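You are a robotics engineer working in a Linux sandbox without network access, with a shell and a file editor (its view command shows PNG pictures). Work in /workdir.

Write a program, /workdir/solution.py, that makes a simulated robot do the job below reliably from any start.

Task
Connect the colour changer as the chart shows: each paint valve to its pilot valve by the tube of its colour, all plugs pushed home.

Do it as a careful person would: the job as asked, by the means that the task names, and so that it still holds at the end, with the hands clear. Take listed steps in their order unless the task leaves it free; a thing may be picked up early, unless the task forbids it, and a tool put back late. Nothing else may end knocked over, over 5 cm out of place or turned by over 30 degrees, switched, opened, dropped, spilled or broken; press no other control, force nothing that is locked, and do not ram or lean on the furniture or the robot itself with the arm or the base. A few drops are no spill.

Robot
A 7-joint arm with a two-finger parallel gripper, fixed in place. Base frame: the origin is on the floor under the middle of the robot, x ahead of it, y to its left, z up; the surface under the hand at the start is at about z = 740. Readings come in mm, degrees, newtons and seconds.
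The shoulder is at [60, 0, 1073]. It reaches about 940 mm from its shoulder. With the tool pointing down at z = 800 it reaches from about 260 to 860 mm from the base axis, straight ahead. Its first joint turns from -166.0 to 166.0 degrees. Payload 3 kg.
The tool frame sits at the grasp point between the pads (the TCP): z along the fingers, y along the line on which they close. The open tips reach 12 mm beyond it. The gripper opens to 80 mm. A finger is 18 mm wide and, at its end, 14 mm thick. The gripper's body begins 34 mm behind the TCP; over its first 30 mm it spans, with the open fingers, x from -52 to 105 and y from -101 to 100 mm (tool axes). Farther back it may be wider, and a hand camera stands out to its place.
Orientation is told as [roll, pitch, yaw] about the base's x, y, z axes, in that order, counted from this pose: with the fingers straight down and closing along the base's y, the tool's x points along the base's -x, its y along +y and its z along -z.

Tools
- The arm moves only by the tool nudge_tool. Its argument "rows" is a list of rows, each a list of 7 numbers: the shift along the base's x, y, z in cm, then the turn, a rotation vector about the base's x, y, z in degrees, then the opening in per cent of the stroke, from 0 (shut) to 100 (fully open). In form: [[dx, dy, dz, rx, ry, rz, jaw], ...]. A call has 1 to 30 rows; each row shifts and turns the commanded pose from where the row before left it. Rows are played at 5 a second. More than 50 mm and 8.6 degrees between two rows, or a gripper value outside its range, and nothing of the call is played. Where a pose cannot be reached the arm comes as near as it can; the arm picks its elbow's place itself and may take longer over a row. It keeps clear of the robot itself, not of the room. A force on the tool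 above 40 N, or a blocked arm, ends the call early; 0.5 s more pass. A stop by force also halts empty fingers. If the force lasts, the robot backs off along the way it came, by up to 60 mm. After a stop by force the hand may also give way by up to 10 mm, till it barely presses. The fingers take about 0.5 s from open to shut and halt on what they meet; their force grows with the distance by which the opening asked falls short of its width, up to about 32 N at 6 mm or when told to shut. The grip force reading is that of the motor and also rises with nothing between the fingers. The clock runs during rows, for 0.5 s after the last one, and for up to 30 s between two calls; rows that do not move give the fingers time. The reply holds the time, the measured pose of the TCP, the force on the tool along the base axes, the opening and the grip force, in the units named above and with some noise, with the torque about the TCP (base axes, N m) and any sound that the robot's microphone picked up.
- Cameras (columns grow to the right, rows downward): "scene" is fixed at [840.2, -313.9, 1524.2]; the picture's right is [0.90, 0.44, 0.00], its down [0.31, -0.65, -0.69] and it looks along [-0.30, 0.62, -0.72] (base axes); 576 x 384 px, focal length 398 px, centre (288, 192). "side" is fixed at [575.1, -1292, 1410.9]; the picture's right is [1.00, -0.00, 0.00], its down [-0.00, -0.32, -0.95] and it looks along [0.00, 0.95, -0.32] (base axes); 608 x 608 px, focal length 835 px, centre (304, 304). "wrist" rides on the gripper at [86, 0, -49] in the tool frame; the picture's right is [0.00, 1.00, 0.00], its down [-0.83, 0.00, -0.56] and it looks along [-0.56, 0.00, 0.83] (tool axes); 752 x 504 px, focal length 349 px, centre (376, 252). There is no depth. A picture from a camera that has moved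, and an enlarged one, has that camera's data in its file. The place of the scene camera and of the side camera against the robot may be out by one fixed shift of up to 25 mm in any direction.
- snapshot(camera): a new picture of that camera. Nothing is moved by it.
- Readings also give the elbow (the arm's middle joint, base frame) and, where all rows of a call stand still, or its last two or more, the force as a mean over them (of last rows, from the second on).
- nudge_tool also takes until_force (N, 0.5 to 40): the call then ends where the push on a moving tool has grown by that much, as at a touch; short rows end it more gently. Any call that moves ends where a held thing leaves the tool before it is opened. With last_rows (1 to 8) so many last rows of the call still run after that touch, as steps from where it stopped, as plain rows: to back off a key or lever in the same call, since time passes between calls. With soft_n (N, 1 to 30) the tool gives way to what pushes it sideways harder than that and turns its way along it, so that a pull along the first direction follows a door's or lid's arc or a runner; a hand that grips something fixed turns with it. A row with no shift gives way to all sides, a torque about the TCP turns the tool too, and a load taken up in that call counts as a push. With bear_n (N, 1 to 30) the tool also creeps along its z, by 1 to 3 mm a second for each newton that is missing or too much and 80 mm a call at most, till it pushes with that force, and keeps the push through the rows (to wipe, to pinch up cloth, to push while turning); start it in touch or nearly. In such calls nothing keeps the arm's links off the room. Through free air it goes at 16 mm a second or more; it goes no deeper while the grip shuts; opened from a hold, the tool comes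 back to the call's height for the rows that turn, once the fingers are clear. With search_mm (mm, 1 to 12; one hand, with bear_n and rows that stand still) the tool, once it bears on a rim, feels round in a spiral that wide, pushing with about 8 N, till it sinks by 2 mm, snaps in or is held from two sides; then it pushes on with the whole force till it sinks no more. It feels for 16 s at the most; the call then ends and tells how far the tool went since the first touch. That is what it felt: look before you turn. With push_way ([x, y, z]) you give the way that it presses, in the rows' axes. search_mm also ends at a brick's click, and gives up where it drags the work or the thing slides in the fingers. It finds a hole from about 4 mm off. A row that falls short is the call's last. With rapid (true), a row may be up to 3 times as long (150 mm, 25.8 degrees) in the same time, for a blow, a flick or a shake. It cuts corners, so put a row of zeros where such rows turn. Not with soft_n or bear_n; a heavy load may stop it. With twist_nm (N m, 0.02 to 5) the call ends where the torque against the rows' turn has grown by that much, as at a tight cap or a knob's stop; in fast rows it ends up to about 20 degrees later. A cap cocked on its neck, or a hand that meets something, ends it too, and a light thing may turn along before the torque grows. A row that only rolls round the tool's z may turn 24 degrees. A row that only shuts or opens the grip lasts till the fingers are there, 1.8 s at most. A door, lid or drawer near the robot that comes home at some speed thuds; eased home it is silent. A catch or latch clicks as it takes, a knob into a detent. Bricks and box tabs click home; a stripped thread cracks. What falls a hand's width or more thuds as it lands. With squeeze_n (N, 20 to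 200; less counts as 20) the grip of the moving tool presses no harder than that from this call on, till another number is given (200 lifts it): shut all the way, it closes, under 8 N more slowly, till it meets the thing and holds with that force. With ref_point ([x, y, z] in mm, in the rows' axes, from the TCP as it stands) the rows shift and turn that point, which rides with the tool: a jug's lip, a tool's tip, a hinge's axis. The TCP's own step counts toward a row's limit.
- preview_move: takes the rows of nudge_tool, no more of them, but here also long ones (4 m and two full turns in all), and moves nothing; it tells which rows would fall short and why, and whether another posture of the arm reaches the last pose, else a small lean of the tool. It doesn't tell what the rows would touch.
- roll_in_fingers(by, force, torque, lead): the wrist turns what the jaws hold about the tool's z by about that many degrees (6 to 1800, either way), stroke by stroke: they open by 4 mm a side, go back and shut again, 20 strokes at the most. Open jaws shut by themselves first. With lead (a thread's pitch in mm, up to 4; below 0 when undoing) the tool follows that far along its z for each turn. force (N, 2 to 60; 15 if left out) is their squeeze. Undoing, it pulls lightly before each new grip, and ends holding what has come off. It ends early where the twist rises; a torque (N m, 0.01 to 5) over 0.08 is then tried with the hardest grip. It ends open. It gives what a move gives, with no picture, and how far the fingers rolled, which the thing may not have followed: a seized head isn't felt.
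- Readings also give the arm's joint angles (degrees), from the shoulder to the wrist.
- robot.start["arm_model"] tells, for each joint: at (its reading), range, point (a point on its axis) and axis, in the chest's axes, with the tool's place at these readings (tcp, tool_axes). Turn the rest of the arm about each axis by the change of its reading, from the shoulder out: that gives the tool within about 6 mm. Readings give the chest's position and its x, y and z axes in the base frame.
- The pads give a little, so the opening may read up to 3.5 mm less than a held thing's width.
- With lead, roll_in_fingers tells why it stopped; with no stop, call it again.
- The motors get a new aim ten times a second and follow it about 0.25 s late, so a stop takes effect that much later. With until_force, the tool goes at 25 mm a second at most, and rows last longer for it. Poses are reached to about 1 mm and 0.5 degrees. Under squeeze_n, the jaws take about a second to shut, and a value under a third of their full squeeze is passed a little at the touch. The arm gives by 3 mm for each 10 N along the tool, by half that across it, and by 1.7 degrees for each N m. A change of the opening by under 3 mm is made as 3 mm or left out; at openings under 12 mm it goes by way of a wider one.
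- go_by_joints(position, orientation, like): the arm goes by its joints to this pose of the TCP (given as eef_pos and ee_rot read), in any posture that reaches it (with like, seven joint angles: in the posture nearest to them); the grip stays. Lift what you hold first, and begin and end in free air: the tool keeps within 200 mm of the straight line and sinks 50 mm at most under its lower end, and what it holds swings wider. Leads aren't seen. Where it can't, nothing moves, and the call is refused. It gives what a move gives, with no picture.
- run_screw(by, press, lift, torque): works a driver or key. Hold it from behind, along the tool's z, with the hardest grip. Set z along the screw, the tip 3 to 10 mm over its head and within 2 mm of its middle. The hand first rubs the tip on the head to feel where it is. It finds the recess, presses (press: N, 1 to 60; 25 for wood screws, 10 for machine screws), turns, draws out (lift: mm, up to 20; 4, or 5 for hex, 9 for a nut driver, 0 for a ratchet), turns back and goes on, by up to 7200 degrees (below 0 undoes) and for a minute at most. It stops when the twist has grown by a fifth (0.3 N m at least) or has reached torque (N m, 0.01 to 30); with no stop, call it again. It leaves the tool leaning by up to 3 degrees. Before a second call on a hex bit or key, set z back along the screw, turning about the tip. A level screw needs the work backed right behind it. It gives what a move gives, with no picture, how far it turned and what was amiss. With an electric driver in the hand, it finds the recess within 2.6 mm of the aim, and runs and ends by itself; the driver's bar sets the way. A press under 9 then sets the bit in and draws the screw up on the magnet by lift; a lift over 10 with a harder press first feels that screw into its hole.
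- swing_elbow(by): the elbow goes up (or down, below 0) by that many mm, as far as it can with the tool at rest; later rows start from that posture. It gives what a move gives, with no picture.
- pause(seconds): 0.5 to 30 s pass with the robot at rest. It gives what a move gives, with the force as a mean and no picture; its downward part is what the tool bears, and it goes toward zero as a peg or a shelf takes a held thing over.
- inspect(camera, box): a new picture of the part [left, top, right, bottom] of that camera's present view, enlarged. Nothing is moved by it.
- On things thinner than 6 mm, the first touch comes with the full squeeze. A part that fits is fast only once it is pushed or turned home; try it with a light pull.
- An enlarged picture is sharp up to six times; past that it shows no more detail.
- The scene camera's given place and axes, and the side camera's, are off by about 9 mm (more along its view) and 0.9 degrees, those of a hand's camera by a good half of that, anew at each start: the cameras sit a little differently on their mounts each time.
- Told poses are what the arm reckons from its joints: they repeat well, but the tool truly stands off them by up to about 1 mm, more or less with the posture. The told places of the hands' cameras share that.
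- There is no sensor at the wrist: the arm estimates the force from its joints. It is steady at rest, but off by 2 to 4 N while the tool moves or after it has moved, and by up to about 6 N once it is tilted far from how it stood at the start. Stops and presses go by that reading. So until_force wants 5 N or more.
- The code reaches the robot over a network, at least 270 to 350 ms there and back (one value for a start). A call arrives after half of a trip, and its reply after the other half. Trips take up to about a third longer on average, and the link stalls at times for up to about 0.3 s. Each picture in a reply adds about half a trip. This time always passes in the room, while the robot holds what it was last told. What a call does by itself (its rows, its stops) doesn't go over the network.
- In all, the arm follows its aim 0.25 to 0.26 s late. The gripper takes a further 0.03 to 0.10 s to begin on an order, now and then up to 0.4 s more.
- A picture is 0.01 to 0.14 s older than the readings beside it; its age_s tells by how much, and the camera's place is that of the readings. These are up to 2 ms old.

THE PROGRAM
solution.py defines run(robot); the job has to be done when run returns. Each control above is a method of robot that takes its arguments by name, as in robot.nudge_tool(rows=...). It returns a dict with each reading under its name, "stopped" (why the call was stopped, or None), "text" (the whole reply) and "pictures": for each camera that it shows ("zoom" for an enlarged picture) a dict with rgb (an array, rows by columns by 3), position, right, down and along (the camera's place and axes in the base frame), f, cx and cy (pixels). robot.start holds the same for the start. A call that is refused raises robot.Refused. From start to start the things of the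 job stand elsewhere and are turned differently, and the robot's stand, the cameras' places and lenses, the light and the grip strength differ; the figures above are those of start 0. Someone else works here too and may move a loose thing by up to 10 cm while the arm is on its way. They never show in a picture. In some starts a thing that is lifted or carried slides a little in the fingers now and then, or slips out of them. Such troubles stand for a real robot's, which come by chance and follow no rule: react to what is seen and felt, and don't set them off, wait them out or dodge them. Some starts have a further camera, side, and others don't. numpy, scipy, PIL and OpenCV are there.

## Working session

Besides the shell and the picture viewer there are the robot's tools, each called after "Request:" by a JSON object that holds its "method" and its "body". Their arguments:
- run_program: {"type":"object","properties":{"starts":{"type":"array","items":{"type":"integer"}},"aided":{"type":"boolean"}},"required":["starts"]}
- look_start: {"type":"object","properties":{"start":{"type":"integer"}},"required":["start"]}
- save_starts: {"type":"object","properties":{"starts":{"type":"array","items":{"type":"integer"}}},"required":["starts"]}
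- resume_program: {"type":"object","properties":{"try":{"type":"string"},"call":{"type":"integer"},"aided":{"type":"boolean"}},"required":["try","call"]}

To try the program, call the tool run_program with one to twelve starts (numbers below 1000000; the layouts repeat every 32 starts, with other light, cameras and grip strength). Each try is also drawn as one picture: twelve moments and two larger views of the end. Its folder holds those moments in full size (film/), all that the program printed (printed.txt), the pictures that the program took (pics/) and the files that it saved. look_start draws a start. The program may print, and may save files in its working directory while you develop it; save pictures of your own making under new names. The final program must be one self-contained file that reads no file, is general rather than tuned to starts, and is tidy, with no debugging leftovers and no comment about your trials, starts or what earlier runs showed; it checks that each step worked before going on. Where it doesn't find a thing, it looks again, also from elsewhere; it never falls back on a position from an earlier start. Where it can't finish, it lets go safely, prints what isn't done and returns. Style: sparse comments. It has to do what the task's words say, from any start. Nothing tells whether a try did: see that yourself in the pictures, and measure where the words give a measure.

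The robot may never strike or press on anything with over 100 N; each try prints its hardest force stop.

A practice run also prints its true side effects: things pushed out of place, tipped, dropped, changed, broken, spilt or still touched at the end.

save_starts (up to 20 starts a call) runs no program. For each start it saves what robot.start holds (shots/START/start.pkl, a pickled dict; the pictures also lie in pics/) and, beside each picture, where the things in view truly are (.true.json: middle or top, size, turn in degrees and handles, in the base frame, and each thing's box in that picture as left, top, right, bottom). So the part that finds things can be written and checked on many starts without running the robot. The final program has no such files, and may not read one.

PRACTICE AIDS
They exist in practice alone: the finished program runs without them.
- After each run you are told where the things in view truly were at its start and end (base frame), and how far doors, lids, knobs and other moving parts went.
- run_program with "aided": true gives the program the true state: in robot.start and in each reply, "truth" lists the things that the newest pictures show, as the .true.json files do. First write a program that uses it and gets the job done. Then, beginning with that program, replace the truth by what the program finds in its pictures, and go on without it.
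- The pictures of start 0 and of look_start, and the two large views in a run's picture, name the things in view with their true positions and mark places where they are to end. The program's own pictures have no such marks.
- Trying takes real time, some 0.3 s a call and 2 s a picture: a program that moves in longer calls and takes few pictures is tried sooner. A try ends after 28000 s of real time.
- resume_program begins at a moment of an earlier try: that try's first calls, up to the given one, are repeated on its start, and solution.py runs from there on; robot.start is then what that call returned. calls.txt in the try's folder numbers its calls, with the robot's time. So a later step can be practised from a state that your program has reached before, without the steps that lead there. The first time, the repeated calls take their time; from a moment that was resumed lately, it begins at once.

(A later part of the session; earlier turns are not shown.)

Request:
{"method": "run_program", "body": {"starts": [704352,319041,828994,427139,884996,775173,933574,827015,734888,606985,81610,932363]}}

```text
start 704352: the program ran to its end; ended at 66 s after 49 calls; force stops 0; side effects: none; picture: runs/021_start704352/film.png
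truly, at the start (base frame, mm): red tube middle [255.0, 347.0, 742.0]; red plug middle [307.0, 447.0, 746.0], turned -39.0 degrees; red plug middle [344.0, 417.0, 746.0], turned -39.0 degrees; orange tube middle [409.0, 408.0, 744.0]; orange plug middle [424.0, 524.0, 746.0], turned -19.0 degrees; orange plug middle [466.0, 501.0, 746.0], turned -19.0 degrees; yellow tube middle [450.0, 349.0, 745.0]; yellow plug middle [493.0, 450.0, 746.0], turned -36.0 degrees; yellow plug middle [533.0, 428.0, 746.0], turned -35.0 degrees; green tube middle [487.0, 274.0, 744.0]; green plug middle [588.0, 323.0, 746.0], turned -74.0 degrees; green plug middle [601.0, 277.0, 747.0], turned -78.0 degrees; blue tube middle [608.0, 223.0, 743.0]; blue plug middle [657.0, 328.0, 746.0], turned -47.0 degrees; blue plug middle [690.0, 293.0, 746.0], turned -47.0 degrees; purple tube middle [669.0, 170.0, 743.0]
truly, at the end (base frame, mm): red tube middle [255.0, 347.0, 742.0]; red plug middle [307.0, 447.0, 746.0], turned -39.0 degrees; red plug middle [344.0, 417.0, 746.0], turned -39.0 degrees; orange tube middle [409.0, 408.0, 744.0]; orange plug middle [424.0, 524.0, 746.0], turned -19.0 degrees; orange plug middle [466.0, 501.0, 746.0], turned -19.0 degrees; yellow tube middle [450.0, 349.0, 745.0]; yellow plug middle [493.0, 450.0, 746.0], turned -36.0 degrees; yellow plug middle [533.0, 428.0, 746.0], turned -35.0 degrees; green tube middle [487.0, 274.0, 744.0]; green plug middle [588.0, 323.0, 746.0], turned -74.0 degrees; green plug middle [601.0, 277.0, 747.0], turned -78.0 degrees; blue tube middle [608.0, 223.0, 743.0]; blue plug middle [657.0, 328.0, 746.0], turned -47.0 degrees; blue plug middle [690.0, 293.0, 746.0], turned -47.0 degrees; purple tube middle [669.0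, 170.0, 743.0]
setup only

start 319041: the program ran to its end; ended at 70 s after 49 calls; force stops 0; side effects: none; picture: runs/021_start319041/film.png
truly, at the start (base frame, mm): red tube middle [281.0, 621.0, 743.0]; red plug middle [385.0, 666.0, 746.0], turned -79.0 degrees; red plug middle [394.0, 619.0, 746.0], turned -79.0 degrees; orange tube middle [376.0, 424.0, 743.0]; orange plug middle [380.0, 537.0, 746.0], turned -14.0 degrees; orange plug middle [426.0, 525.0, 746.0], turned -14.0 degrees; yellow tube middle [475.0, 342.0, 744.0]; yellow plug middle [497.0, 446.0, 746.0], turned -28.0 degrees; yellow plug middle [547.0, 437.0, 746.0], turned -29.0 degrees; green tube middle [502.0, 313.0, 744.0]; green plug middle [580.0, 400.0, 746.0], turned -49.0 degrees; green plug middle [600.0, 358.0, 746.0], turned -54.0 degrees; blue tube middle [541.0, 148.0, 743.0]; blue plug middle [592.0, 249.0, 746.0], turned -39.0 degrees; blue plug middle [629.0, 219.0, 746.0], turned -39.0 degrees; purple tube middle [642.0, 72.0, 743.0]
truly, at the end (base frame, mm): red tube middle [281.0, 621.0, 743.0]; red plug middle [385.0, 666.0, 746.0], turned -79.0 degrees; red plug middle [394.0, 619.0, 746.0], turned -79.0 degrees; orange tube middle [376.0, 424.0, 743.0]; orange plug middle [380.0, 537.0, 746.0], turned -14.0 degrees; orange plug middle [426.0, 525.0, 746.0], turned -14.0 degrees; yellow tube middle [475.0, 342.0, 744.0]; yellow plug middle [497.0, 446.0, 746.0], turned -28.0 degrees; yellow plug middle [547.0, 437.0, 746.0], turned -29.0 degrees; green tube middle [502.0, 313.0, 744.0]; green plug middle [580.0, 400.0, 746.0], turned -49.0 degrees; green plug middle [600.0, 358.0, 746.0], turned -54.0 degrees; blue tube middle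 [541.0, 148.0, 743.0]; blue plug middle [592.0, 249.0, 746.0], turned -39.0 degrees; blue plug middle [629.0, 219.0, 746.0], turned -39.0 degrees; purple tube middle [642.0, 72.0, 743.0]
setup only

start 828994: the program ran to its end; ended at 90 s after 58 calls; force stops 0; side effects: none; picture: runs/021_start828994/film.png
truly, at the start (base frame, mm): red tube middle [134.0, 389.0, 742.0]; red plug middle [196.0, 484.0, 747.0], turned -47.0 degrees; red plug middle [230.0, 449.0, 746.0], turned -46.0 degrees; orange tube middle [191.0, 487.0, 743.0]; orange plug middle [265.0, 573.0, 746.0], turned -52.0 degrees; orange plug middle [293.0, 535.0, 746.0], turned -52.0 degrees; yellow tube middle [286.0, 397.0, 743.0]; yellow plug middle [346.0, 493.0, 746.0], turned -44.0 degrees; yellow plug middle [380.0, 460.0, 746.0], turned -44.0 degrees; green tube middle [358.0, 349.0, 743.0]; green plug middle [424.0, 440.0, 746.0], turned -48.0 degrees; green plug middle [456.0, 405.0, 746.0], turned -48.0 degrees; blue tube middle [482.0, 274.0, 743.0]; blue plug middle [516.0, 382.0, 746.0], turned -30.0 degrees; blue plug middle [557.0, 358.0, 746.0], turned -30.0 degrees; purple tube middle [468.0, 168.0, 744.0]
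truly, at the end (base frame, mm): red tube middle [134.0, 389.0, 742.0]; red plug middle [196.0, 484.0, 747.0], turned -47.0 degrees; red plug middle [230.0, 449.0, 746.0], turned -46.0 degrees; orange tube middle [191.0, 487.0, 743.0]; orange plug middle [265.0, 573.0, 746.0], turned -52.0 degrees; orange plug middle [293.0, 535.0, 746.0], turned -52.0 degrees; yellow tube middle [286.0, 397.0, 743.0]; yellow plug middle [346.0, 493.0, 746.0], turned -44.0 degrees; yellow plug middle [380.0, 460.0, 746.0], turned -44.0 degrees; green tube middle [358.0, 349.0, 743.0]; green plug middle [424.0, 440.0, 746.0], turned -48.0 degrees; green plug middle [456.0, 405.0, 746.0], turned -48.0 degrees; blue tube middle [482.0, 274.0, 743.0]; blue plug middle [516.0, 382.0, 746.0], turned -30.0 degrees; blue plug middle [557.0, 358.0, 746.0], turned -30.0 degrees; purple tube middle [468.0, 168.0, 744.0]
setup only

start 427139: the program ran to its end; ended at 73 s after 52 calls; force stops 0; side effects: none; picture: runs/021_start427139/film.png
truly, at the start (base frame, mm): red tube middle [145.0, 511.0, 743.0]; red plug middle [245.0, 565.0, 746.0], turned -74.0 degrees; red plug middle [258.0, 519.0, 746.0], turned -74.0 degrees; orange tube middle [262.0, 317.0, 744.0]; orange plug middle [264.0, 433.0, 746.0], turned -12.0 degrees; orange plug middle [304.0, 418.0, 747.0], turned -10.0 degrees; yellow tube middle [329.0, 319.0, 744.0]; yellow plug middle [386.0, 416.0, 746.0], turned -42.0 degrees; yellow plug middle [421.0, 385.0, 746.0], turned -45.0 degrees; green tube middle [436.0, 329.0, 744.0]; green plug middle [509.0, 412.0, 746.0], turned -53.0 degrees; green plug middle [538.0, 374.0, 746.0], turned -53.0 degrees; blue tube middle [380.0, 276.0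, 743.0]; blue plug middle [447.0, 367.0, 746.0], turned -49.0 degrees; blue plug middle [479.0, 331.0, 746.0], turned -49.0 degrees; purple tube middle [589.0, 124.0, 745.0]
truly, at the end (base frame, mm): red tube middle [145.0, 511.0, 743.0]; red plug middle [245.0, 565.0, 746.0], turned -74.0 degrees; red plug middle [258.0, 519.0, 746.0], turned -74.0 degrees; orange tube middle [262.0, 317.0, 744.0]; orange plug middle [264.0, 433.0, 746.0], turned -12.0 degrees; orange plug middle [304.0, 418.0, 747.0], turned -10.0 degrees; yellow tube middle [329.0, 319.0, 744.0]; yellow plug middle [386.0, 416.0, 746.0], turned -42.0 degrees; yellow plug middle [421.0, 385.0, 746.0], turned -45.0 degrees; green tube middle [436.0, 329.0, 744.0]; green plug middle [509.0, 412.0, 746.0], turned -53.0 degrees; green plug middle [538.0, 374.0, 746.0], turned -53.0 degrees; blue tube middle [380.0, 276.0, 743.0]; blue plug middle [447.0, 367.0, 746.0], turned -49.0 degrees; blue plug middle [479.0, 331.0, 746.0], turned -49.0 degrees; purple tube middle [589.0, 124.0, 745.0]
setup only

start 884996: the program ran to its end; ended at 68 s after 49 calls; force stops 0; side effects: none; picture: runs/021_start884996/film.png
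truly, at the start (base frame, mm): red tube middle [243.0, 615.0, 743.0]; red plug middle [308.0, 708.0, 746.0], turned -47.0 degrees; red plug middle [341.0, 673.0, 746.0], turned -47.0 degrees; orange tube middle [302.0, 449.0, 743.0]; orange plug middle [356.0, 549.0, 746.0], turned -36.0 degrees; orange plug middle [388.0, 520.0, 746.0], turned -40.0 degrees; yellow tube middle [405.0, 419.0, 743.0]; yellow plug middle [473.0, 506.0, 746.0], turned -51.0 degrees; yellow plug middle [506.0, 472.0, 746.0], turned -50.0 degrees; green tube middle [425.0, 304.0, 743.0]; green plug middle [490.0, 396.0, 746.0], turned -48.0 degrees; green plug middle [523.0, 360.0, 746.0], turned -48.0 degrees; blue tube middle [508.0, 232.0, 743.0]; blue plug middle [575.0, 324.0, 746.0], turned -48.0 degrees; blue plug middle [607.0, 288.0, 746.0], turned -48.0 degrees; purple tube middle [577.0, 159.0, 743.0]
truly, at the end (base frame, mm): red tube middle [243.0, 615.0, 743.0]; red plug middle [308.0, 708.0, 746.0], turned -47.0 degrees; red plug middle [341.0, 673.0, 746.0], turned -47.0 degrees; orange tube middle [302.0, 449.0, 743.0]; orange plug middle [356.0, 549.0, 746.0], turned -36.0 degrees; orange plug middle [388.0, 520.0, 746.0], turned -40.0 degrees; yellow tube middle [405.0, 419.0, 743.0]; yellow plug middle [473.0, 506.0, 746.0], turned -51.0 degrees; yellow plug middle [506.0, 472.0, 746.0], turned -50.0 degrees; green tube middle [425.0, 304.0, 743.0]; green plug middle [490.0, 396.0, 746.0], turned -48.0 degrees; green plug middle [523.0, 360.0, 746.0], turned -48.0 degrees; blue tube middle [508.0, 232.0, 743.0]; blue plug middle [575.0, 324.0, 746.0], turned -48.0 degrees; blue plug middle [607.0, 288.0, 746.0], turned -48.0 degrees; purple tube middle [577.0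, 159.0, 743.0]
setup only

start 775173: the program ran to its end; ended at 82 s after 55 calls; force stops 0; side effects: none; picture: runs/021_start775173/film.png
truly, at the start (base frame, mm): red tube middle [133.0, 606.0, 743.0]; red plug middle [226.0, 670.0, 746.0], turned -68.0 degrees; red plug middle [244.0, 626.0, 746.0], turned -68.0 degrees; orange tube middle [254.0, 494.0, 743.0]; orange plug middle [288.0, 598.0, 746.0], turned -22.0 degrees; orange plug middle [333.0, 580.0, 746.0], turned -22.0 degrees; yellow tube middle [233.0, 381.0, 743.0]; yellow plug middle [290.0, 479.0, 746.0], turned -42.0 degrees; yellow plug middle [325.0, 447.0, 747.0], turned -42.0 degrees; green tube middle [335.0, 421.0, 743.0]; green plug middle [357.0, 533.0, 746.0], turned -51.0 degrees; green plug middle [387.0, 496.0, 746.0], turned -51.0 degrees; blue tube middle [441.0, 196.0, 744.0]; blue plug middle [440.0, 310.0, 746.0], turned -11.0 degrees; blue plug middle [484.0, 298.0, 747.0], turned -10.0 degrees; purple tube middle [495.0, 204.0, 744.0]
truly, at the end (base frame, mm): red tube middle [133.0, 606.0, 743.0]; red plug middle [226.0, 670.0, 746.0], turned -68.0 degrees; red plug middle [244.0, 626.0, 746.0], turned -68.0 degrees; orange tube middle [254.0, 494.0, 743.0]; orange plug middle [288.0, 598.0, 746.0], turned -22.0 degrees; orange plug middle [333.0, 580.0, 746.0], turned -22.0 degrees; yellow tube middle [233.0, 381.0, 743.0]; yellow plug middle [290.0, 479.0, 746.0], turned -42.0 degrees; yellow plug middle [325.0, 447.0, 747.0], turned -42.0 degrees; green tube middle [335.0, 421.0, 743.0]; green plug middle [357.0, 533.0, 746.0], turned -51.0 degrees; green plug middle [387.0, 496.0, 746.0], turned -51.0 degrees; blue tube middle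 [441.0, 196.0, 744.0]; blue plug middle [440.0, 310.0, 746.0], turned -11.0 degrees; blue plug middle [484.0, 298.0, 747.0], turned -10.0 degrees; purple tube middle [495.0, 204.0, 744.0]
setup only

start 933574: the program ran to its end; ended at 81 s after 55 calls; force stops 0; side effects: none; picture: runs/021_start933574/film.png
truly, at the start (base frame, mm): red tube middle [125.0, 494.0, 743.0]; red plug middle [226.0, 544.0, 746.0], turned -76.0 degrees; red plug middle [238.0, 497.0, 746.0], turned -76.0 degrees; orange tube middle [282.0, 309.0, 743.0]; orange plug middle [270.0, 422.0, 746.0], turned -6.0 degrees; orange plug middle [318.0, 416.0, 746.0], turned -6.0 degrees; yellow tube middle [293.0, 221.0, 744.0]; yellow plug middle [327.0, 329.0, 746.0], turned -29.0 degrees; yellow plug middle [369.0, 304.0, 746.0], turned -30.0 degrees; green tube middle [405.0, 253.0, 743.0]; green plug middle [430.0, 364.0, 746.0], turned -25.0 degrees; green plug middle [473.0, 344.0, 746.0], turned -25.0 degrees; blue tube middle [473.0, 191.0, 743.0]; blue plug middle [496.0, 302.0, 746.0], turned -24.0 degrees; blue plug middle [540.0, 282.0, 746.0], turned -24.0 degrees; purple tube middle [489.0, 30.0, 744.0]
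truly, at the end (base frame, mm): red tube middle [125.0, 494.0, 743.0]; red plug middle [226.0, 544.0, 746.0], turned -76.0 degrees; red plug middle [238.0, 497.0, 746.0], turned -76.0 degrees; orange tube middle [282.0, 309.0, 743.0]; orange plug middle [270.0, 422.0, 746.0], turned -6.0 degrees; orange plug middle [318.0, 416.0, 746.0], turned -6.0 degrees; yellow tube middle [293.0, 221.0, 744.0]; yellow plug middle [327.0, 329.0, 746.0], turned -29.0 degrees; yellow plug middle [369.0, 304.0, 746.0], turned -30.0 degrees; green tube middle [405.0, 253.0, 743.0]; green plug middle [430.0, 364.0, 746.0], turned -25.0 degrees; green plug middle [473.0, 344.0, 746.0], turned -25.0 degrees; blue tube middle [473.0, 191.0, 743.0]; blue plug middle [496.0, 302.0, 746.0], turned -24.0 degrees; blue plug middle [540.0, 282.0, 746.0], turned -24.0 degrees; purple tube middle [489.0, 30.0, 744.0]
setup only

start 827015: the program ran to its end; ended at 76 s after 55 calls; force stops 0; side effects: none; picture: runs/021_start827015/film.png
truly, at the start (base frame, mm): red tube middle [288.0, 466.0, 743.0]; red plug middle [333.0, 570.0, 746.0], turned -36.0 degrees; red plug middle [372.0, 542.0, 746.0], turned -36.0 degrees; orange tube middle [265.0, 194.0, 742.0]; orange plug middle [304.0, 300.0, 746.0], turned -32.0 degrees; orange plug middle [344.0, 275.0, 746.0], turned -32.0 degrees; yellow tube middle [357.0, 267.0, 743.0]; yellow plug middle [404.0, 368.0, 746.0], turned -80.0 degrees; yellow plug middle [412.0, 321.0, 746.0], turned -80.0 degrees; green tube middle [434.0, 114.0, 743.0]; green plug middle [475.0, 219.0, 746.0], turned -34.0 degrees; green plug middle [515.0, 192.0, 746.0], turned -34.0 degrees; blue tube middle [553.0, 72.0,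 747.0]; blue plug middle [597.0, 176.0, 746.0], turned -42.0 degrees; blue plug middle [633.0, 144.0, 746.0], turned -42.0 degrees; purple tube middle [506.0, 18.0, 743.0]
truly, at the end (base frame, mm): red tube middle [288.0, 466.0, 743.0]; red plug middle [333.0, 570.0, 746.0], turned -36.0 degrees; red plug middle [372.0, 542.0, 746.0], turned -36.0 degrees; orange tube middle [265.0, 194.0, 742.0]; orange plug middle [304.0, 300.0, 746.0], turned -32.0 degrees; orange plug middle [344.0, 275.0, 746.0], turned -32.0 degrees; yellow tube middle [357.0, 267.0, 743.0]; yellow plug middle [404.0, 368.0, 746.0], turned -80.0 degrees; yellow plug middle [412.0, 321.0, 746.0], turned -80.0 degrees; green tube middle [434.0, 114.0, 743.0]; green plug middle [475.0, 219.0, 746.0], turned -34.0 degrees; green plug middle [515.0, 192.0, 746.0], turned -34.0 degrees; blue tube middle [553.0, 72.0, 747.0]; blue plug middle [597.0, 176.0, 746.0], turned -42.0 degrees; blue plug middle [633.0, 144.0, 746.0], turned -42.0 degrees; purple tube middle [506.0, 18.0, 743.0]
setup only

start 734888: the program ran to its end; ended at 128 s after 72 calls; force stops 0; side effects: none; picture: runs/021_start734888/film.png
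truly, at the start (base frame, mm): red tube middle [280.0, 606.0, 743.0]; red plug middle [302.0, 717.0, 746.0], turned -24.0 degrees; red plug middle [346.0, 698.0, 746.0], turned -24.0 degrees; orange tube middle [266.0, 448.0, 743.0]; orange plug middle [330.0, 541.0, 746.0], turned -47.0 degrees; orange plug middle [363.0, 507.0, 746.0], turned -47.0 degrees; yellow tube middle [348.0, 318.0, 743.0]; yellow plug middle [402.0, 417.0, 746.0], turned -40.0 degrees; yellow plug middle [438.0, 386.0, 746.0], turned -40.0 degrees; green tube middle [390.0, 250.0, 743.0]; green plug middle [465.0, 335.0, 746.0], turned -54.0 degrees; green plug middle [493.0, 296.0, 746.0], turned -54.0 degrees; blue tube middle [480.0, 245.0, 743.0]; blue plug middle [555.0, 333.0, 746.0], turned -58.0 degrees; blue plug middle [580.0, 292.0, 746.0], turned -58.0 degrees; purple tube middle [598.0, 126.0, 744.0]
truly, at the end (base frame, mm): red tube middle [280.0, 606.0, 743.0]; red plug middle [302.0, 717.0, 746.0], turned -24.0 degrees; red plug middle [346.0, 698.0, 746.0], turned -24.0 degrees; orange tube middle [266.0, 448.0, 743.0]; orange plug middle [330.0, 541.0, 746.0], turned -47.0 degrees; orange plug middle [363.0, 507.0, 746.0], turned -47.0 degrees; yellow tube middle [348.0, 318.0, 743.0]; yellow plug middle [402.0, 417.0, 746.0], turned -40.0 degrees; yellow plug middle [438.0, 386.0, 746.0], turned -40.0 degrees; green tube middle [390.0, 250.0, 743.0]; green plug middle [465.0, 335.0, 746.0], turned -54.0 degrees; green plug middle [493.0, 296.0, 746.0], turned -54.0 degrees; blue tube middle [480.0, 245.0, 743.0]; blue plug middle [555.0, 333.0, 746.0], turned -58.0 degrees; blue plug middle [580.0, 292.0, 746.0], turned -58.0 degrees; purple tube middle [598.0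, 126.0, 744.0]
setup only

start 606985: the program ran to its end; ended at 67 s after 49 calls; force stops 0; side effects: none; picture: runs/021_start606985/film.png
truly, at the start (base frame, mm): red tube middle [173.0, 610.0, 743.0]; red plug middle [268.0, 671.0, 746.0], turned -69.0 degrees; red plug middle [285.0, 626.0, 746.0], turned -69.0 degrees; orange tube middle [287.0, 431.0, 743.0]; orange plug middle [297.0, 543.0, 746.0], turned -18.0 degrees; orange plug middle [343.0, 529.0, 746.0], turned -18.0 degrees; yellow tube middle [342.0, 303.0, 743.0]; yellow plug middle [399.0, 401.0, 746.0], turned -42.0 degrees; yellow plug middle [434.0, 369.0, 746.0], turned -42.0 degrees; green tube middle [456.0, 358.0, 744.0]; green plug middle [493.0, 464.0, 746.0], turned -31.0 degrees; green plug middle [534.0, 439.0, 746.0], turned -31.0 degrees; blue tube middle [524.0, 252.0, 743.0]; blue plug middle [530.0, 367.0, 746.0], turned -15.0 degrees; blue plug middle [576.0, 351.0, 746.0], turned -15.0 degrees; purple tube middle [585.0, 147.0, 745.0]
truly, at the end (base frame, mm): red tube middle [173.0, 610.0, 743.0]; red plug middle [268.0, 671.0, 746.0], turned -69.0 degrees; red plug middle [285.0, 626.0, 746.0], turned -69.0 degrees; orange tube middle [287.0, 431.0, 743.0]; orange plug middle [297.0, 543.0, 746.0], turned -18.0 degrees; orange plug middle [343.0, 529.0, 746.0], turned -18.0 degrees; yellow tube middle [342.0, 303.0, 743.0]; yellow plug middle [399.0, 401.0, 746.0], turned -42.0 degrees; yellow plug middle [434.0, 369.0, 746.0], turned -42.0 degrees; green tube middle [456.0, 358.0, 744.0]; green plug middle [493.0, 464.0, 746.0], turned -31.0 degrees; green plug middle [534.0, 439.0, 746.0], turned -31.0 degrees; blue tube middle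 [524.0, 252.0, 743.0]; blue plug middle [530.0, 367.0, 746.0], turned -15.0 degrees; blue plug middle [576.0, 351.0, 746.0], turned -15.0 degrees; purple tube middle [585.0, 147.0, 745.0]
setup only

start 81610: the program ran to its end; ended at 80 s after 55 calls; force stops 0; side effects: none; picture: runs/021_start81610/film.png
truly, at the start (base frame, mm): red tube middle [182.0, 603.0, 743.0]; red plug middle [262.0, 683.0, 746.0], turned -57.0 degrees; red plug middle [288.0, 643.0, 746.0], turned -57.0 degrees; orange tube middle [228.0, 513.0, 743.0]; orange plug middle [327.0, 568.0, 746.0], turned -73.0 degrees; orange plug middle [341.0, 522.0, 746.0], turned -73.0 degrees; yellow tube middle [269.0, 302.0, 743.0]; yellow plug middle [320.0, 403.0, 746.0], turned -39.0 degrees; yellow plug middle [358.0, 372.0, 746.0], turned -39.0 degrees; green tube middle [384.0, 289.0, 743.0]; green plug middle [439.0, 393.0, 746.0], turned -35.0 degrees; green plug middle [467.0, 357.0, 746.0], turned -39.0 degrees; blue tube middle [412.0, 202.0, 743.0]; blue plug middle [483.0, 288.0, 746.0], turned -49.0 degrees; blue plug middle [509.0, 258.0, 746.0], turned -50.0 degrees; purple tube middle [491.0, 139.0, 743.0]
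truly, at the end (base frame, mm): red tube middle [182.0, 603.0, 743.0]; red plug middle [262.0, 683.0, 746.0], turned -57.0 degrees; red plug middle [288.0, 643.0, 746.0], turned -57.0 degrees; orange tube middle [228.0, 513.0, 743.0]; orange plug middle [327.0, 568.0, 746.0], turned -73.0 degrees; orange plug middle [341.0, 522.0, 746.0], turned -73.0 degrees; yellow tube middle [269.0, 302.0, 743.0]; yellow plug middle [320.0, 403.0, 746.0], turned -39.0 degrees; yellow plug middle [358.0, 372.0, 746.0], turned -39.0 degrees; green tube middle [384.0, 289.0, 743.0]; green plug middle [439.0, 393.0, 746.0], turned -35.0 degrees; green plug middle [467.0, 357.0, 746.0], turned -39.0 degrees; blue tube middle [412.0, 202.0, 743.0]; blue plug middle [483.0, 288.0, 746.0], turned -49.0 degrees; blue plug middle [509.0, 258.0, 746.0], turned -50.0 degrees; purple tube middle [491.0, 139.0, 743.0]
setup only

start 932363: the program ran to its end; ended at 65 s after 49 calls; force stops 0; side effects: none; picture: runs/021_start932363/film.png
truly, at the start (base frame, mm): red tube middle [299.0, 518.0, 744.0]; red plug middle [316.0, 636.0, 746.0], turned -19.0 degrees; red plug middle [357.0, 608.0, 746.0], turned -17.0 degrees; orange tube middle [342.0, 468.0, 744.0]; orange plug middle [381.0, 571.0, 746.0], turned -34.0 degrees; orange plug middle [422.0, 551.0, 746.0], turned -34.0 degrees; yellow tube middle [408.0, 437.0, 744.0]; yellow plug middle [472.0, 532.0, 746.0], turned -46.0 degrees; yellow plug middle [503.0, 494.0, 747.0], turned -48.0 degrees; green tube middle [438.0, 415.0, 743.0]; green plug middle [546.0, 457.0, 746.0], turned -82.0 degrees; green plug middle [548.0, 409.0, 746.0], turned -75.0 degrees; blue tube middle [579.0, 280.0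, 746.0]; blue plug middle [630.0, 382.0, 746.0], turned -35.0 degrees; blue plug middle [663.0, 352.0, 746.0], turned -41.0 degrees; purple tube middle [605.0, 210.0, 744.0]
truly, at the end (base frame, mm): red tube middle [299.0, 518.0, 744.0]; red plug middle [316.0, 636.0, 746.0], turned -19.0 degrees; red plug middle [357.0, 608.0, 746.0], turned -17.0 degrees; orange tube middle [342.0, 468.0, 744.0]; orange plug middle [381.0, 571.0, 746.0], turned -34.0 degrees; orange plug middle [422.0, 551.0, 746.0], turned -34.0 degrees; yellow tube middle [408.0, 437.0, 744.0]; yellow plug middle [472.0, 532.0, 746.0], turned -46.0 degrees; yellow plug middle [503.0, 494.0, 747.0], turned -48.0 degrees; green tube middle [438.0, 415.0, 743.0]; green plug middle [546.0, 457.0, 746.0], turned -82.0 degrees; green plug middle [548.0, 409.0, 746.0], turned -75.0 degrees; blue tube middle [579.0, 280.0, 746.0]; blue plug middle [630.0, 382.0, 746.0], turned -35.0 degrees; blue plug middle [663.0, 352.0, 746.0], turned -41.0 degrees; purple tube middle [605.0, 210.0, 744.0]
setup only
```

Request:
{"method": "run_program", "body": {"starts": [543060,309749,450454,621367,158136,653017,312666,64955,817916,278461,479198,344287]}}

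```text
start 543060: the program ran to its end; ended at 62 s after 49 calls; force stops 0; side effects: none; picture: runs/022_start543060/film.png
truly, at the start (base frame, mm): red tube middle [262.0, 554.0, 743.0]; red plug middle [338.0, 637.0, 746.0], turned -55.0 degrees; red plug middle [366.0, 598.0, 746.0], turned -55.0 degrees; orange tube middle [330.0, 288.0, 743.0]; orange plug middle [392.0, 382.0, 746.0], turned -45.0 degrees; orange plug middle [417.0, 358.0, 746.0], turned -40.0 degrees; yellow tube middle [384.0, 445.0, 743.0]; yellow plug middle [426.0, 551.0, 746.0], turned -34.0 degrees; yellow plug middle [466.0, 524.0, 746.0], turned -34.0 degrees; green tube middle [419.0, 286.0, 743.0]; green plug middle [493.0, 372.0, 746.0], turned -57.0 degrees; green plug middle [522.0, 334.0, 746.0], turned -52.0 degrees; blue tube middle [498.0, 217.0, 743.0]; blue plug middle [567.0, 307.0, 746.0], turned -50.0 degrees; blue plug middle [598.0, 270.0, 746.0], turned -50.0 degrees; purple tube middle [545.0, 132.0, 743.0]
truly, at the end (base frame, mm): red tube middle [262.0, 554.0, 743.0]; red plug middle [338.0, 637.0, 746.0], turned -55.0 degrees; red plug middle [366.0, 598.0, 746.0], turned -55.0 degrees; orange tube middle [330.0, 288.0, 743.0]; orange plug middle [392.0, 382.0, 746.0], turned -45.0 degrees; orange plug middle [417.0, 358.0, 746.0], turned -40.0 degrees; yellow tube middle [384.0, 445.0, 743.0]; yellow plug middle [426.0, 551.0, 746.0], turned -34.0 degrees; yellow plug middle [466.0, 524.0, 746.0], turned -34.0 degrees; green tube middle [419.0, 286.0, 743.0]; green plug middle [493.0, 372.0, 746.0], turned -57.0 degrees; green plug middle [522.0, 334.0, 746.0], turned -52.0 degrees; blue tube middle [498.0, 217.0,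 743.0]; blue plug middle [567.0, 307.0, 746.0], turned -50.0 degrees; blue plug middle [598.0, 270.0, 746.0], turned -50.0 degrees; purple tube middle [545.0, 132.0, 743.0]
setup only

start 309749: the program ran to its end; ended at 63 s after 49 calls; force stops 0; side effects: none; picture: runs/022_start309749/film.png
truly, at the start (base frame, mm): red tube middle [197.0, 554.0, 743.0]; red plug middle [226.0, 664.0, 746.0], turned -27.0 degrees; red plug middle [269.0, 642.0, 746.0], turned -27.0 degrees; orange tube middle [309.0, 506.0, 743.0]; orange plug middle [344.0, 614.0, 746.0], turned -30.0 degrees; orange plug middle [385.0, 590.0, 746.0], turned -30.0 degrees; yellow tube middle [337.0, 363.0, 743.0]; yellow plug middle [375.0, 470.0, 746.0], turned -32.0 degrees; yellow plug middle [416.0, 444.0, 746.0], turned -32.0 degrees; green tube middle [464.0, 349.0, 745.0]; green plug middle [501.0, 460.0, 746.0], turned -26.0 degrees; green plug middle [529.0, 434.0, 746.0], turned -27.0 degrees; blue tube middle [502.0, 293.0, 744.0]; blue plug middle [549.0, 391.0, 747.0], turned -39.0 degrees; blue plug middle [589.0, 371.0, 746.0], turned -38.0 degrees; purple tube middle [533.0, 172.0, 743.0]
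truly, at the end (base frame, mm): red tube middle [197.0, 554.0, 743.0]; red plug middle [226.0, 664.0, 746.0], turned -27.0 degrees; red plug middle [269.0, 642.0, 746.0], turned -27.0 degrees; orange tube middle [309.0, 506.0, 743.0]; orange plug middle [344.0, 614.0, 746.0], turned -30.0 degrees; orange plug middle [385.0, 590.0, 746.0], turned -30.0 degrees; yellow tube middle [337.0, 363.0, 743.0]; yellow plug middle [375.0, 470.0, 746.0], turned -32.0 degrees; yellow plug middle [416.0, 444.0, 746.0], turned -32.0 degrees; green tube middle [464.0, 349.0, 745.0]; green plug middle [501.0, 460.0, 746.0], turned -26.0 degrees; green plug middle [529.0, 434.0, 746.0], turned -27.0 degrees; blue tube middle [502.0, 293.0, 744.0]; blue plug middle [549.0, 391.0, 747.0], turned -39.0 degrees; blue plug middle [589.0, 371.0, 746.0], turned -38.0 degrees; purple tube middle [533.0, 172.0, 743.0]
setup only

start 450454: the program ran to its end; ended at 81 s after 58 calls; force stops 0; side effects: none; picture: runs/022_start450454/film.png
truly, at the start (base frame, mm): red tube middle [182.0, 403.0, 743.0]; red plug middle [197.0, 513.0, 746.0], turned -26.0 degrees; red plug middle [244.0, 499.0, 746.0], turned -17.0 degrees; orange tube middle [195.0, 369.0, 744.0]; orange plug middle [279.0, 444.0, 747.0], turned -60.0 degrees; orange plug middle [303.0, 403.0, 746.0], turned -60.0 degrees; yellow tube middle [364.0, 136.0, 743.0]; yellow plug middle [392.0, 245.0, 746.0], turned -27.0 degrees; yellow plug middle [435.0, 224.0, 746.0], turned -27.0 degrees; green tube middle [329.0, 284.0, 743.0]; green plug middle [408.0, 365.0, 746.0], turned -57.0 degrees; green plug middle [435.0, 325.0, 746.0], turned -56.0 degrees; blue tube middle [510.0, 173.0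, 743.0]; blue plug middle [538.0, 284.0, 746.0], turned -27.0 degrees; blue plug middle [581.0, 261.0, 746.0], turned -27.0 degrees; purple tube middle [486.0, 68.0, 744.0]
truly, at the end (base frame, mm): red tube middle [182.0, 403.0, 743.0]; red plug middle [197.0, 513.0, 746.0], turned -26.0 degrees; red plug middle [244.0, 499.0, 746.0], turned -17.0 degrees; orange tube middle [195.0, 369.0, 744.0]; orange plug middle [279.0, 444.0, 747.0], turned -60.0 degrees; orange plug middle [303.0, 403.0, 746.0], turned -60.0 degrees; yellow tube middle [364.0, 136.0, 743.0]; yellow plug middle [392.0, 245.0, 746.0], turned -27.0 degrees; yellow plug middle [435.0, 224.0, 746.0], turned -27.0 degrees; green tube middle [329.0, 284.0, 743.0]; green plug middle [408.0, 365.0, 746.0], turned -57.0 degrees; green plug middle [435.0, 325.0, 746.0], turned -56.0 degrees; blue tube middle [510.0, 173.0, 743.0]; blue plug middle [538.0, 284.0, 746.0], turned -27.0 degrees; blue plug middle [581.0, 261.0, 746.0], turned -27.0 degrees; purple tube middle [486.0, 68.0, 744.0]
setup only

start 621367: the program ran to its end; ended at 111 s after 69 calls; force stops 0; side effects: none; picture: runs/022_start621367/film.png
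truly, at the start (base frame, mm): red tube middle [298.0, 703.0, 743.0]; red plug middle [324.0, 813.0, 746.0], turned -26.0 degrees; red plug middle [368.0, 792.0, 746.0], turned -26.0 degrees; orange tube middle [289.0, 483.0, 743.0]; orange plug middle [338.0, 586.0, 746.0], turned -38.0 degrees; orange plug middle [376.0, 556.0, 746.0], turned -38.0 degrees; yellow tube middle [382.0, 445.0, 744.0]; yellow plug middle [451.0, 544.0, 746.0], turned -44.0 degrees; yellow plug middle [469.0, 501.0, 746.0], turned -40.0 degrees; green tube middle [418.0, 393.0, 744.0]; green plug middle [493.0, 464.0, 746.0], turned -63.0 degrees; green plug middle [530.0, 438.0, 746.0], turned -59.0 degrees; blue tube middle [565.0, 261.0, 743.0]; blue plug middle [569.0, 375.0, 746.0], turned -14.0 degrees; blue plug middle [615.0, 363.0, 746.0], turned -14.0 degrees; purple tube middle [665.0, 233.0, 744.0]
truly, at the end (base frame, mm): red tube middle [298.0, 703.0, 743.0]; red plug middle [324.0, 813.0, 746.0], turned -26.0 degrees; red plug middle [368.0, 792.0, 746.0], turned -26.0 degrees; orange tube middle [289.0, 483.0, 743.0]; orange plug middle [338.0, 586.0, 746.0], turned -38.0 degrees; orange plug middle [376.0, 556.0, 746.0], turned -38.0 degrees; yellow tube middle [382.0, 445.0, 744.0]; yellow plug middle [451.0, 544.0, 746.0], turned -44.0 degrees; yellow plug middle [469.0, 501.0, 746.0], turned -40.0 degrees; green tube middle [418.0, 393.0, 744.0]; green plug middle [493.0, 464.0, 746.0], turned -63.0 degrees; green plug middle [530.0, 438.0, 746.0], turned -59.0 degrees; blue tube middle [565.0, 261.0, 743.0]; blue plug middle [569.0, 375.0, 746.0], turned -14.0 degrees; blue plug middle [615.0, 363.0, 746.0], turned -14.0 degrees; purple tube middle [665.0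, 233.0, 744.0]
setup only

start 158136: the program ran to its end; ended at 63 s after 49 calls; force stops 0; side effects: none; picture: runs/022_start158136/film.png
truly, at the start (base frame, mm): red tube middle [269.0, 490.0, 743.0]; red plug middle [296.0, 600.0, 746.0], turned -26.0 degrees; red plug middle [339.0, 579.0, 746.0], turned -26.0 degrees; orange tube middle [288.0, 302.0, 742.0]; orange plug middle [372.0, 377.0, 746.0], turned -60.0 degrees; orange plug middle [396.0, 336.0, 746.0], turned -60.0 degrees; yellow tube middle [445.0, 329.0, 744.0]; yellow plug middle [489.0, 428.0, 746.0], turned -37.0 degrees; yellow plug middle [512.0, 421.0, 747.0], turned -25.0 degrees; green tube middle [484.0, 308.0, 744.0]; green plug middle [585.0, 375.0, 746.0], turned -63.0 degrees; green plug middle [587.0, 328.0, 746.0], turned -64.0 degrees; blue tube middle [568.0, 190.0, 743.0]; blue plug middle [624.0, 289.0, 746.0], turned -42.0 degrees; blue plug middle [660.0, 257.0, 746.0], turned -42.0 degrees; purple tube middle [567.0, 91.0, 744.0]
truly, at the end (base frame, mm): red tube middle [269.0, 490.0, 743.0]; red plug middle [296.0, 600.0, 746.0], turned -26.0 degrees; red plug middle [339.0, 579.0, 746.0], turned -26.0 degrees; orange tube middle [288.0, 302.0, 742.0]; orange plug middle [372.0, 377.0, 746.0], turned -60.0 degrees; orange plug middle [396.0, 336.0, 746.0], turned -60.0 degrees; yellow tube middle [445.0, 329.0, 744.0]; yellow plug middle [489.0, 428.0, 746.0], turned -37.0 degrees; yellow plug middle [512.0, 421.0, 747.0], turned -25.0 degrees; green tube middle [484.0, 308.0, 744.0]; green plug middle [585.0, 375.0, 746.0], turned -63.0 degrees; green plug middle [587.0, 328.0, 746.0], turned -64.0 degrees; blue tube middle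 [568.0, 190.0, 743.0]; blue plug middle [624.0, 289.0, 746.0], turned -42.0 degrees; blue plug middle [660.0, 257.0, 746.0], turned -42.0 degrees; purple tube middle [567.0, 91.0, 744.0]
setup only

start 653017: the program ran to its end; ended at 62 s after 49 calls; force stops 0; side effects: none; picture: runs/022_start653017/film.png
truly, at the start (base frame, mm): red tube middle [382.0, 534.0, 743.0]; red plug middle [394.0, 647.0, 746.0], turned -18.0 degrees; red plug middle [439.0, 632.0, 746.0], turned -18.0 degrees; orange tube middle [409.0, 406.0, 743.0]; orange plug middle [466.0, 504.0, 746.0], turned -43.0 degrees; orange plug middle [501.0, 471.0, 746.0], turned -43.0 degrees; yellow tube middle [486.0, 315.0, 743.0]; yellow plug middle [544.0, 412.0, 746.0], turned -43.0 degrees; yellow plug middle [579.0, 379.0, 746.0], turned -43.0 degrees; green tube middle [495.0, 187.0, 743.0]; green plug middle [555.0, 283.0, 746.0], turned -45.0 degrees; green plug middle [589.0, 249.0, 746.0], turned -45.0 degrees; blue tube middle [661.0, 174.0, 743.0]; blue plug middle [718.0, 272.0, 746.0], turned -42.0 degrees; blue plug middle [753.0, 240.0, 746.0], turned -42.0 degrees; purple tube middle [627.0, 79.0, 744.0]
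truly, at the end (base frame, mm): red tube middle [382.0, 534.0, 743.0]; red plug middle [394.0, 647.0, 746.0], turned -18.0 degrees; red plug middle [439.0, 632.0, 746.0], turned -18.0 degrees; orange tube middle [409.0, 406.0, 743.0]; orange plug middle [466.0, 504.0, 746.0], turned -43.0 degrees; orange plug middle [501.0, 471.0, 746.0], turned -43.0 degrees; yellow tube middle [486.0, 315.0, 743.0]; yellow plug middle [544.0, 412.0, 746.0], turned -43.0 degrees; yellow plug middle [579.0, 379.0, 746.0], turned -43.0 degrees; green tube middle [495.0, 187.0, 743.0]; green plug middle [555.0, 283.0, 746.0], turned -45.0 degrees; green plug middle [589.0, 249.0, 746.0], turned -45.0 degrees; blue tube middle [661.0, 174.0, 743.0]; blue plug middle [718.0, 272.0, 746.0], turned -42.0 degrees; blue plug middle [753.0, 240.0, 746.0], turned -42.0 degrees; purple tube middle [627.0, 79.0, 744.0]
setup only

start 312666: the program ran to its end; ended at 64 s after 49 calls; force stops 0; side effects: none; picture: runs/022_start312666/film.png
truly, at the start (base frame, mm): red tube middle [124.0, 430.0, 743.0]; red plug middle [216.0, 496.0, 746.0], turned -66.0 degrees; red plug middle [235.0, 453.0, 746.0], turned -66.0 degrees; orange tube middle [247.0, 332.0, 745.0]; orange plug middle [298.0, 433.0, 746.0], turned -39.0 degrees; orange plug middle [337.0, 401.0, 747.0], turned -39.0 degrees; yellow tube middle [292.0, 385.0, 743.0]; yellow plug middle [389.0, 442.0, 746.0], turned -72.0 degrees; yellow plug middle [404.0, 396.0, 746.0], turned -72.0 degrees; green tube middle [354.0, 317.0, 743.0]; green plug middle [454.0, 370.0, 746.0], turned -74.0 degrees; green plug middle [467.0, 323.0, 746.0], turned -74.0 degrees; blue tube middle [507.0, 156.0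, 745.0]; blue plug middle [519.0, 268.0, 746.0], turned -15.0 degrees; blue plug middle [563.0, 255.0, 746.0], turned -17.0 degrees; purple tube middle [514.0, 132.0, 745.0]
truly, at the end (base frame, mm): red tube middle [124.0, 430.0, 743.0]; red plug middle [216.0, 496.0, 746.0], turned -66.0 degrees; red plug middle [235.0, 453.0, 746.0], turned -66.0 degrees; orange tube middle [247.0, 332.0, 745.0]; orange plug middle [298.0, 433.0, 746.0], turned -39.0 degrees; orange plug middle [337.0, 401.0, 747.0], turned -39.0 degrees; yellow tube middle [292.0, 385.0, 743.0]; yellow plug middle [389.0, 442.0, 746.0], turned -72.0 degrees; yellow plug middle [404.0, 396.0, 746.0], turned -72.0 degrees; green tube middle [354.0, 317.0, 743.0]; green plug middle [454.0, 370.0, 746.0], turned -74.0 degrees; green plug middle [467.0, 323.0, 746.0], turned -74.0 degrees; blue tube middle [507.0, 156.0, 745.0]; blue plug middle [519.0, 268.0, 746.0], turned -15.0 degrees; blue plug middle [563.0, 255.0, 746.0], turned -17.0 degrees; purple tube middle [514.0, 132.0, 745.0]
setup only

start 64955: the program ran to its end; ended at 66 s after 49 calls; force stops 0; side effects: none; picture: runs/022_start64955/film.png
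truly, at the start (base frame, mm): red tube middle [267.0, 656.0, 743.0]; red plug middle [292.0, 767.0, 746.0], turned -25.0 degrees; red plug middle [335.0, 746.0, 746.0], turned -25.0 degrees; orange tube middle [247.0, 577.0, 744.0]; orange plug middle [326.0, 657.0, 747.0], turned -57.0 degrees; orange plug middle [354.0, 616.0, 746.0], turned -58.0 degrees; yellow tube middle [286.0, 335.0, 743.0]; yellow plug middle [350.0, 429.0, 746.0], turned -47.0 degrees; yellow plug middle [383.0, 394.0, 746.0], turned -47.0 degrees; green tube middle [329.0, 451.0, 747.0]; green plug middle [371.0, 555.0, 746.0], turned -35.0 degrees; green plug middle [411.0, 528.0, 746.0], turned -35.0 degrees; blue tube middle [420.0, 395.0, 743.0]; blue plug middle [493.0, 487.0, 746.0], turned -68.0 degrees; blue plug middle [511.0, 442.0, 746.0], turned -68.0 degrees; purple tube middle [492.0, 245.0, 743.0]
truly, at the end (base frame, mm): red tube middle [267.0, 656.0, 743.0]; red plug middle [292.0, 767.0, 746.0], turned -25.0 degrees; red plug middle [335.0, 746.0, 746.0], turned -25.0 degrees; orange tube middle [247.0, 577.0, 744.0]; orange plug middle [326.0, 657.0, 747.0], turned -57.0 degrees; orange plug middle [354.0, 616.0, 746.0], turned -58.0 degrees; yellow tube middle [286.0, 335.0, 743.0]; yellow plug middle [350.0, 429.0, 746.0], turned -47.0 degrees; yellow plug middle [383.0, 394.0, 746.0], turned -47.0 degrees; green tube middle [329.0, 451.0, 747.0]; green plug middle [371.0, 555.0, 746.0], turned -35.0 degrees; green plug middle [411.0, 528.0, 746.0], turned -35.0 degrees; blue tube middle [420.0, 395.0, 743.0]; blue plug middle [493.0, 487.0, 746.0], turned -68.0 degrees; blue plug middle [511.0, 442.0, 746.0], turned -68.0 degrees; purple tube middle [492.0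, 245.0, 743.0]
setup only

start 817916: the program ran to its end; ended at 63 s after 49 calls; force stops 0; side effects: none; picture: runs/022_start817916/film.png
truly, at the start (base frame, mm): red tube middle [216.0, 398.0, 743.0]; red plug middle [300.0, 473.0, 746.0], turned -60.0 degrees; red plug middle [324.0, 431.0, 746.0], turned -60.0 degrees; orange tube middle [303.0, 304.0, 742.0]; orange plug middle [385.0, 382.0, 746.0], turned -59.0 degrees; orange plug middle [410.0, 341.0, 747.0], turned -58.0 degrees; yellow tube middle [425.0, 346.0, 743.0]; yellow plug middle [497.0, 433.0, 746.0], turned -51.0 degrees; yellow plug middle [527.0, 396.0, 746.0], turned -51.0 degrees; green tube middle [513.0, 194.0, 743.0]; green plug middle [524.0, 307.0, 746.0], turned -18.0 degrees; green plug middle [570.0, 292.0, 746.0], turned -18.0 degrees; blue tube middle [576.0, 225.0, 743.0]; blue plug middle [624.0, 330.0, 746.0], turned -66.0 degrees; blue plug middle [643.0, 286.0, 746.0], turned -66.0 degrees; purple tube middle [665.0, 151.0, 743.0]
truly, at the end (base frame, mm): red tube middle [216.0, 398.0, 743.0]; red plug middle [300.0, 473.0, 746.0], turned -60.0 degrees; red plug middle [324.0, 431.0, 746.0], turned -60.0 degrees; orange tube middle [303.0, 304.0, 742.0]; orange plug middle [385.0, 382.0, 746.0], turned -59.0 degrees; orange plug middle [410.0, 341.0, 747.0], turned -58.0 degrees; yellow tube middle [425.0, 346.0, 743.0]; yellow plug middle [497.0, 433.0, 746.0], turned -51.0 degrees; yellow plug middle [527.0, 396.0, 746.0], turned -51.0 degrees; green tube middle [513.0, 194.0, 743.0]; green plug middle [524.0, 307.0, 746.0], turned -18.0 degrees; green plug middle [570.0, 292.0, 746.0], turned -18.0 degrees; blue tube middle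 [576.0, 225.0, 743.0]; blue plug middle [624.0, 330.0, 746.0], turned -66.0 degrees; blue plug middle [643.0, 286.0, 746.0], turned -66.0 degrees; purple tube middle [665.0, 151.0, 743.0]
setup only

start 278461: the program ran to its end; ended at 78 s after 55 calls; force stops 0; side effects: none; picture: runs/022_start278461/film.png
truly, at the start (base frame, mm): red tube middle [154.0, 337.0, 743.0]; red plug middle [210.0, 435.0, 746.0], turned -42.0 degrees; red plug middle [247.0, 403.0, 747.0], turned -43.0 degrees; orange tube middle [241.0, 394.0, 743.0]; orange plug middle [302.0, 489.0, 746.0], turned -45.0 degrees; orange plug middle [336.0, 455.0, 746.0], turned -45.0 degrees; yellow tube middle [255.0, 309.0, 744.0]; yellow plug middle [347.0, 374.0, 746.0], turned -67.0 degrees; yellow plug middle [368.0, 328.0, 747.0], turned -69.0 degrees; green tube middle [361.0, 321.0, 743.0]; green plug middle [441.0, 400.0, 746.0], turned -59.0 degrees; green plug middle [468.0, 359.0, 746.0], turned -58.0 degrees; blue tube middle [524.0, 157.0, 743.0]; blue plug middle [541.0, 269.0, 746.0], turned -21.0 degrees; blue plug middle [586.0, 253.0, 746.0], turned -21.0 degrees; purple tube middle [497.0, 58.0, 744.0]
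truly, at the end (base frame, mm): red tube middle [154.0, 337.0, 743.0]; red plug middle [210.0, 435.0, 746.0], turned -42.0 degrees; red plug middle [247.0, 403.0, 747.0], turned -43.0 degrees; orange tube middle [241.0, 394.0, 743.0]; orange plug middle [302.0, 489.0, 746.0], turned -45.0 degrees; orange plug middle [336.0, 455.0, 746.0], turned -45.0 degrees; yellow tube middle [255.0, 309.0, 744.0]; yellow plug middle [347.0, 374.0, 746.0], turned -67.0 degrees; yellow plug middle [368.0, 328.0, 747.0], turned -69.0 degrees; green tube middle [361.0, 321.0, 743.0]; green plug middle [441.0, 400.0, 746.0], turned -59.0 degrees; green plug middle [468.0, 359.0, 746.0], turned -58.0 degrees; blue tube middle [524.0, 157.0, 743.0]; blue plug middle [541.0, 269.0, 746.0], turned -21.0 degrees; blue plug middle [586.0, 253.0, 746.0], turned -21.0 degrees; purple tube middle [497.0, 58.0, 744.0]
setup only

start 479198: the program ran to its end; ended at 63 s after 49 calls; force stops 0; side effects: none; picture: runs/022_start479198/film.png
truly, at the start (base frame, mm): red tube middle [236.0, 550.0, 743.0]; red plug middle [332.0, 610.0, 746.0], turned -70.0 degrees; red plug middle [348.0, 565.0, 746.0], turned -70.0 degrees; orange tube middle [328.0, 383.0, 743.0]; orange plug middle [357.0, 492.0, 746.0], turned -27.0 degrees; orange plug middle [400.0, 471.0, 746.0], turned -27.0 degrees; yellow tube middle [385.0, 234.0, 743.0]; yellow plug middle [458.0, 320.0, 746.0], turned -52.0 degrees; yellow plug middle [487.0, 283.0, 747.0], turned -52.0 degrees; green tube middle [513.0, 296.0, 743.0]; green plug middle [562.0, 398.0, 746.0], turned -38.0 degrees; green plug middle [600.0, 369.0, 746.0], turned -38.0 degrees; blue tube middle [486.0, 231.0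, 744.0]; blue plug middle [541.0, 332.0, 746.0], turned -45.0 degrees; blue plug middle [575.0, 298.0, 746.0], turned -45.0 degrees; purple tube middle [625.0, 124.0, 743.0]
truly, at the end (base frame, mm): red tube middle [236.0, 550.0, 743.0]; red plug middle [332.0, 610.0, 746.0], turned -70.0 degrees; red plug middle [348.0, 565.0, 746.0], turned -70.0 degrees; orange tube middle [328.0, 383.0, 743.0]; orange plug middle [357.0, 492.0, 746.0], turned -27.0 degrees; orange plug middle [400.0, 471.0, 746.0], turned -27.0 degrees; yellow tube middle [385.0, 234.0, 743.0]; yellow plug middle [458.0, 320.0, 746.0], turned -52.0 degrees; yellow plug middle [487.0, 283.0, 747.0], turned -52.0 degrees; green tube middle [513.0, 296.0, 743.0]; green plug middle [562.0, 398.0, 746.0], turned -38.0 degrees; green plug middle [600.0, 369.0, 746.0], turned -38.0 degrees; blue tube middle [486.0, 231.0, 744.0]; blue plug middle [541.0, 332.0, 746.0], turned -45.0 degrees; blue plug middle [575.0, 298.0, 746.0], turned -45.0 degrees; purple tube middle [625.0, 124.0, 743.0]
setup only

start 344287: the program ran to its end; ended at 72 s after 52 calls; force stops 0; side effects: none; picture: runs/022_start344287/film.png
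truly, at the start (base frame, mm): red tube middle [673.0, 286.0, 743.0]; red plug middle [778.0, 246.0, 746.0], turned -123.0 degrees; red plug middle [752.0, 205.0, 746.0], turned -123.0 degrees; orange tube middle [569.0, 149.0, 743.0]; orange plug middle [682.0, 143.0, 746.0], turned -105.0 degrees; orange plug middle [670.0, 96.0, 746.0], turned -105.0 degrees; yellow tube middle [631.0, 10.0, 743.0]; yellow plug middle [744.0, 11.0, 746.0], turned -102.0 degrees; yellow plug middle [735.0, -36.0, 746.0], turned -102.0 degrees; green tube middle [537.0, -55.0, 743.0]; green plug middle [650.0, -68.0, 746.0], turned -108.0 degrees; green plug middle [634.0, -113.0, 746.0], turned -108.0 degrees; blue tube middle [614.0, -205.0, 743.0]; blue plug middle [726.0, -189.0, 746.0], turned -94.0 degrees; blue plug middle [723.0, -236.0, 746.0], turned -94.0 degrees; purple tube middle [549.0, -294.0, 743.0]
truly, at the end (base frame, mm): red tube middle [673.0, 286.0, 743.0]; red plug middle [778.0, 246.0, 746.0], turned -123.0 degrees; red plug middle [752.0, 205.0, 746.0], turned -123.0 degrees; orange tube middle [569.0, 149.0, 743.0]; orange plug middle [682.0, 143.0, 746.0], turned -105.0 degrees; orange plug middle [670.0, 96.0, 746.0], turned -105.0 degrees; yellow tube middle [631.0, 10.0, 743.0]; yellow plug middle [744.0, 11.0, 746.0], turned -102.0 degrees; yellow plug middle [735.0, -36.0, 746.0], turned -102.0 degrees; green tube middle [537.0, -55.0, 743.0]; green plug middle [650.0, -68.0, 746.0], turned -108.0 degrees; green plug middle [634.0, -113.0, 746.0], turned -108.0 degrees; blue tube middle [614.0, -205.0, 743.0]; blue plug middle [726.0, -189.0, 746.0], turned -94.0 degrees; blue plug middle [723.0, -236.0, 746.0], turned -94.0 degrees; purple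 tube middle [549.0, -294.0, 743.0]
setup only
```

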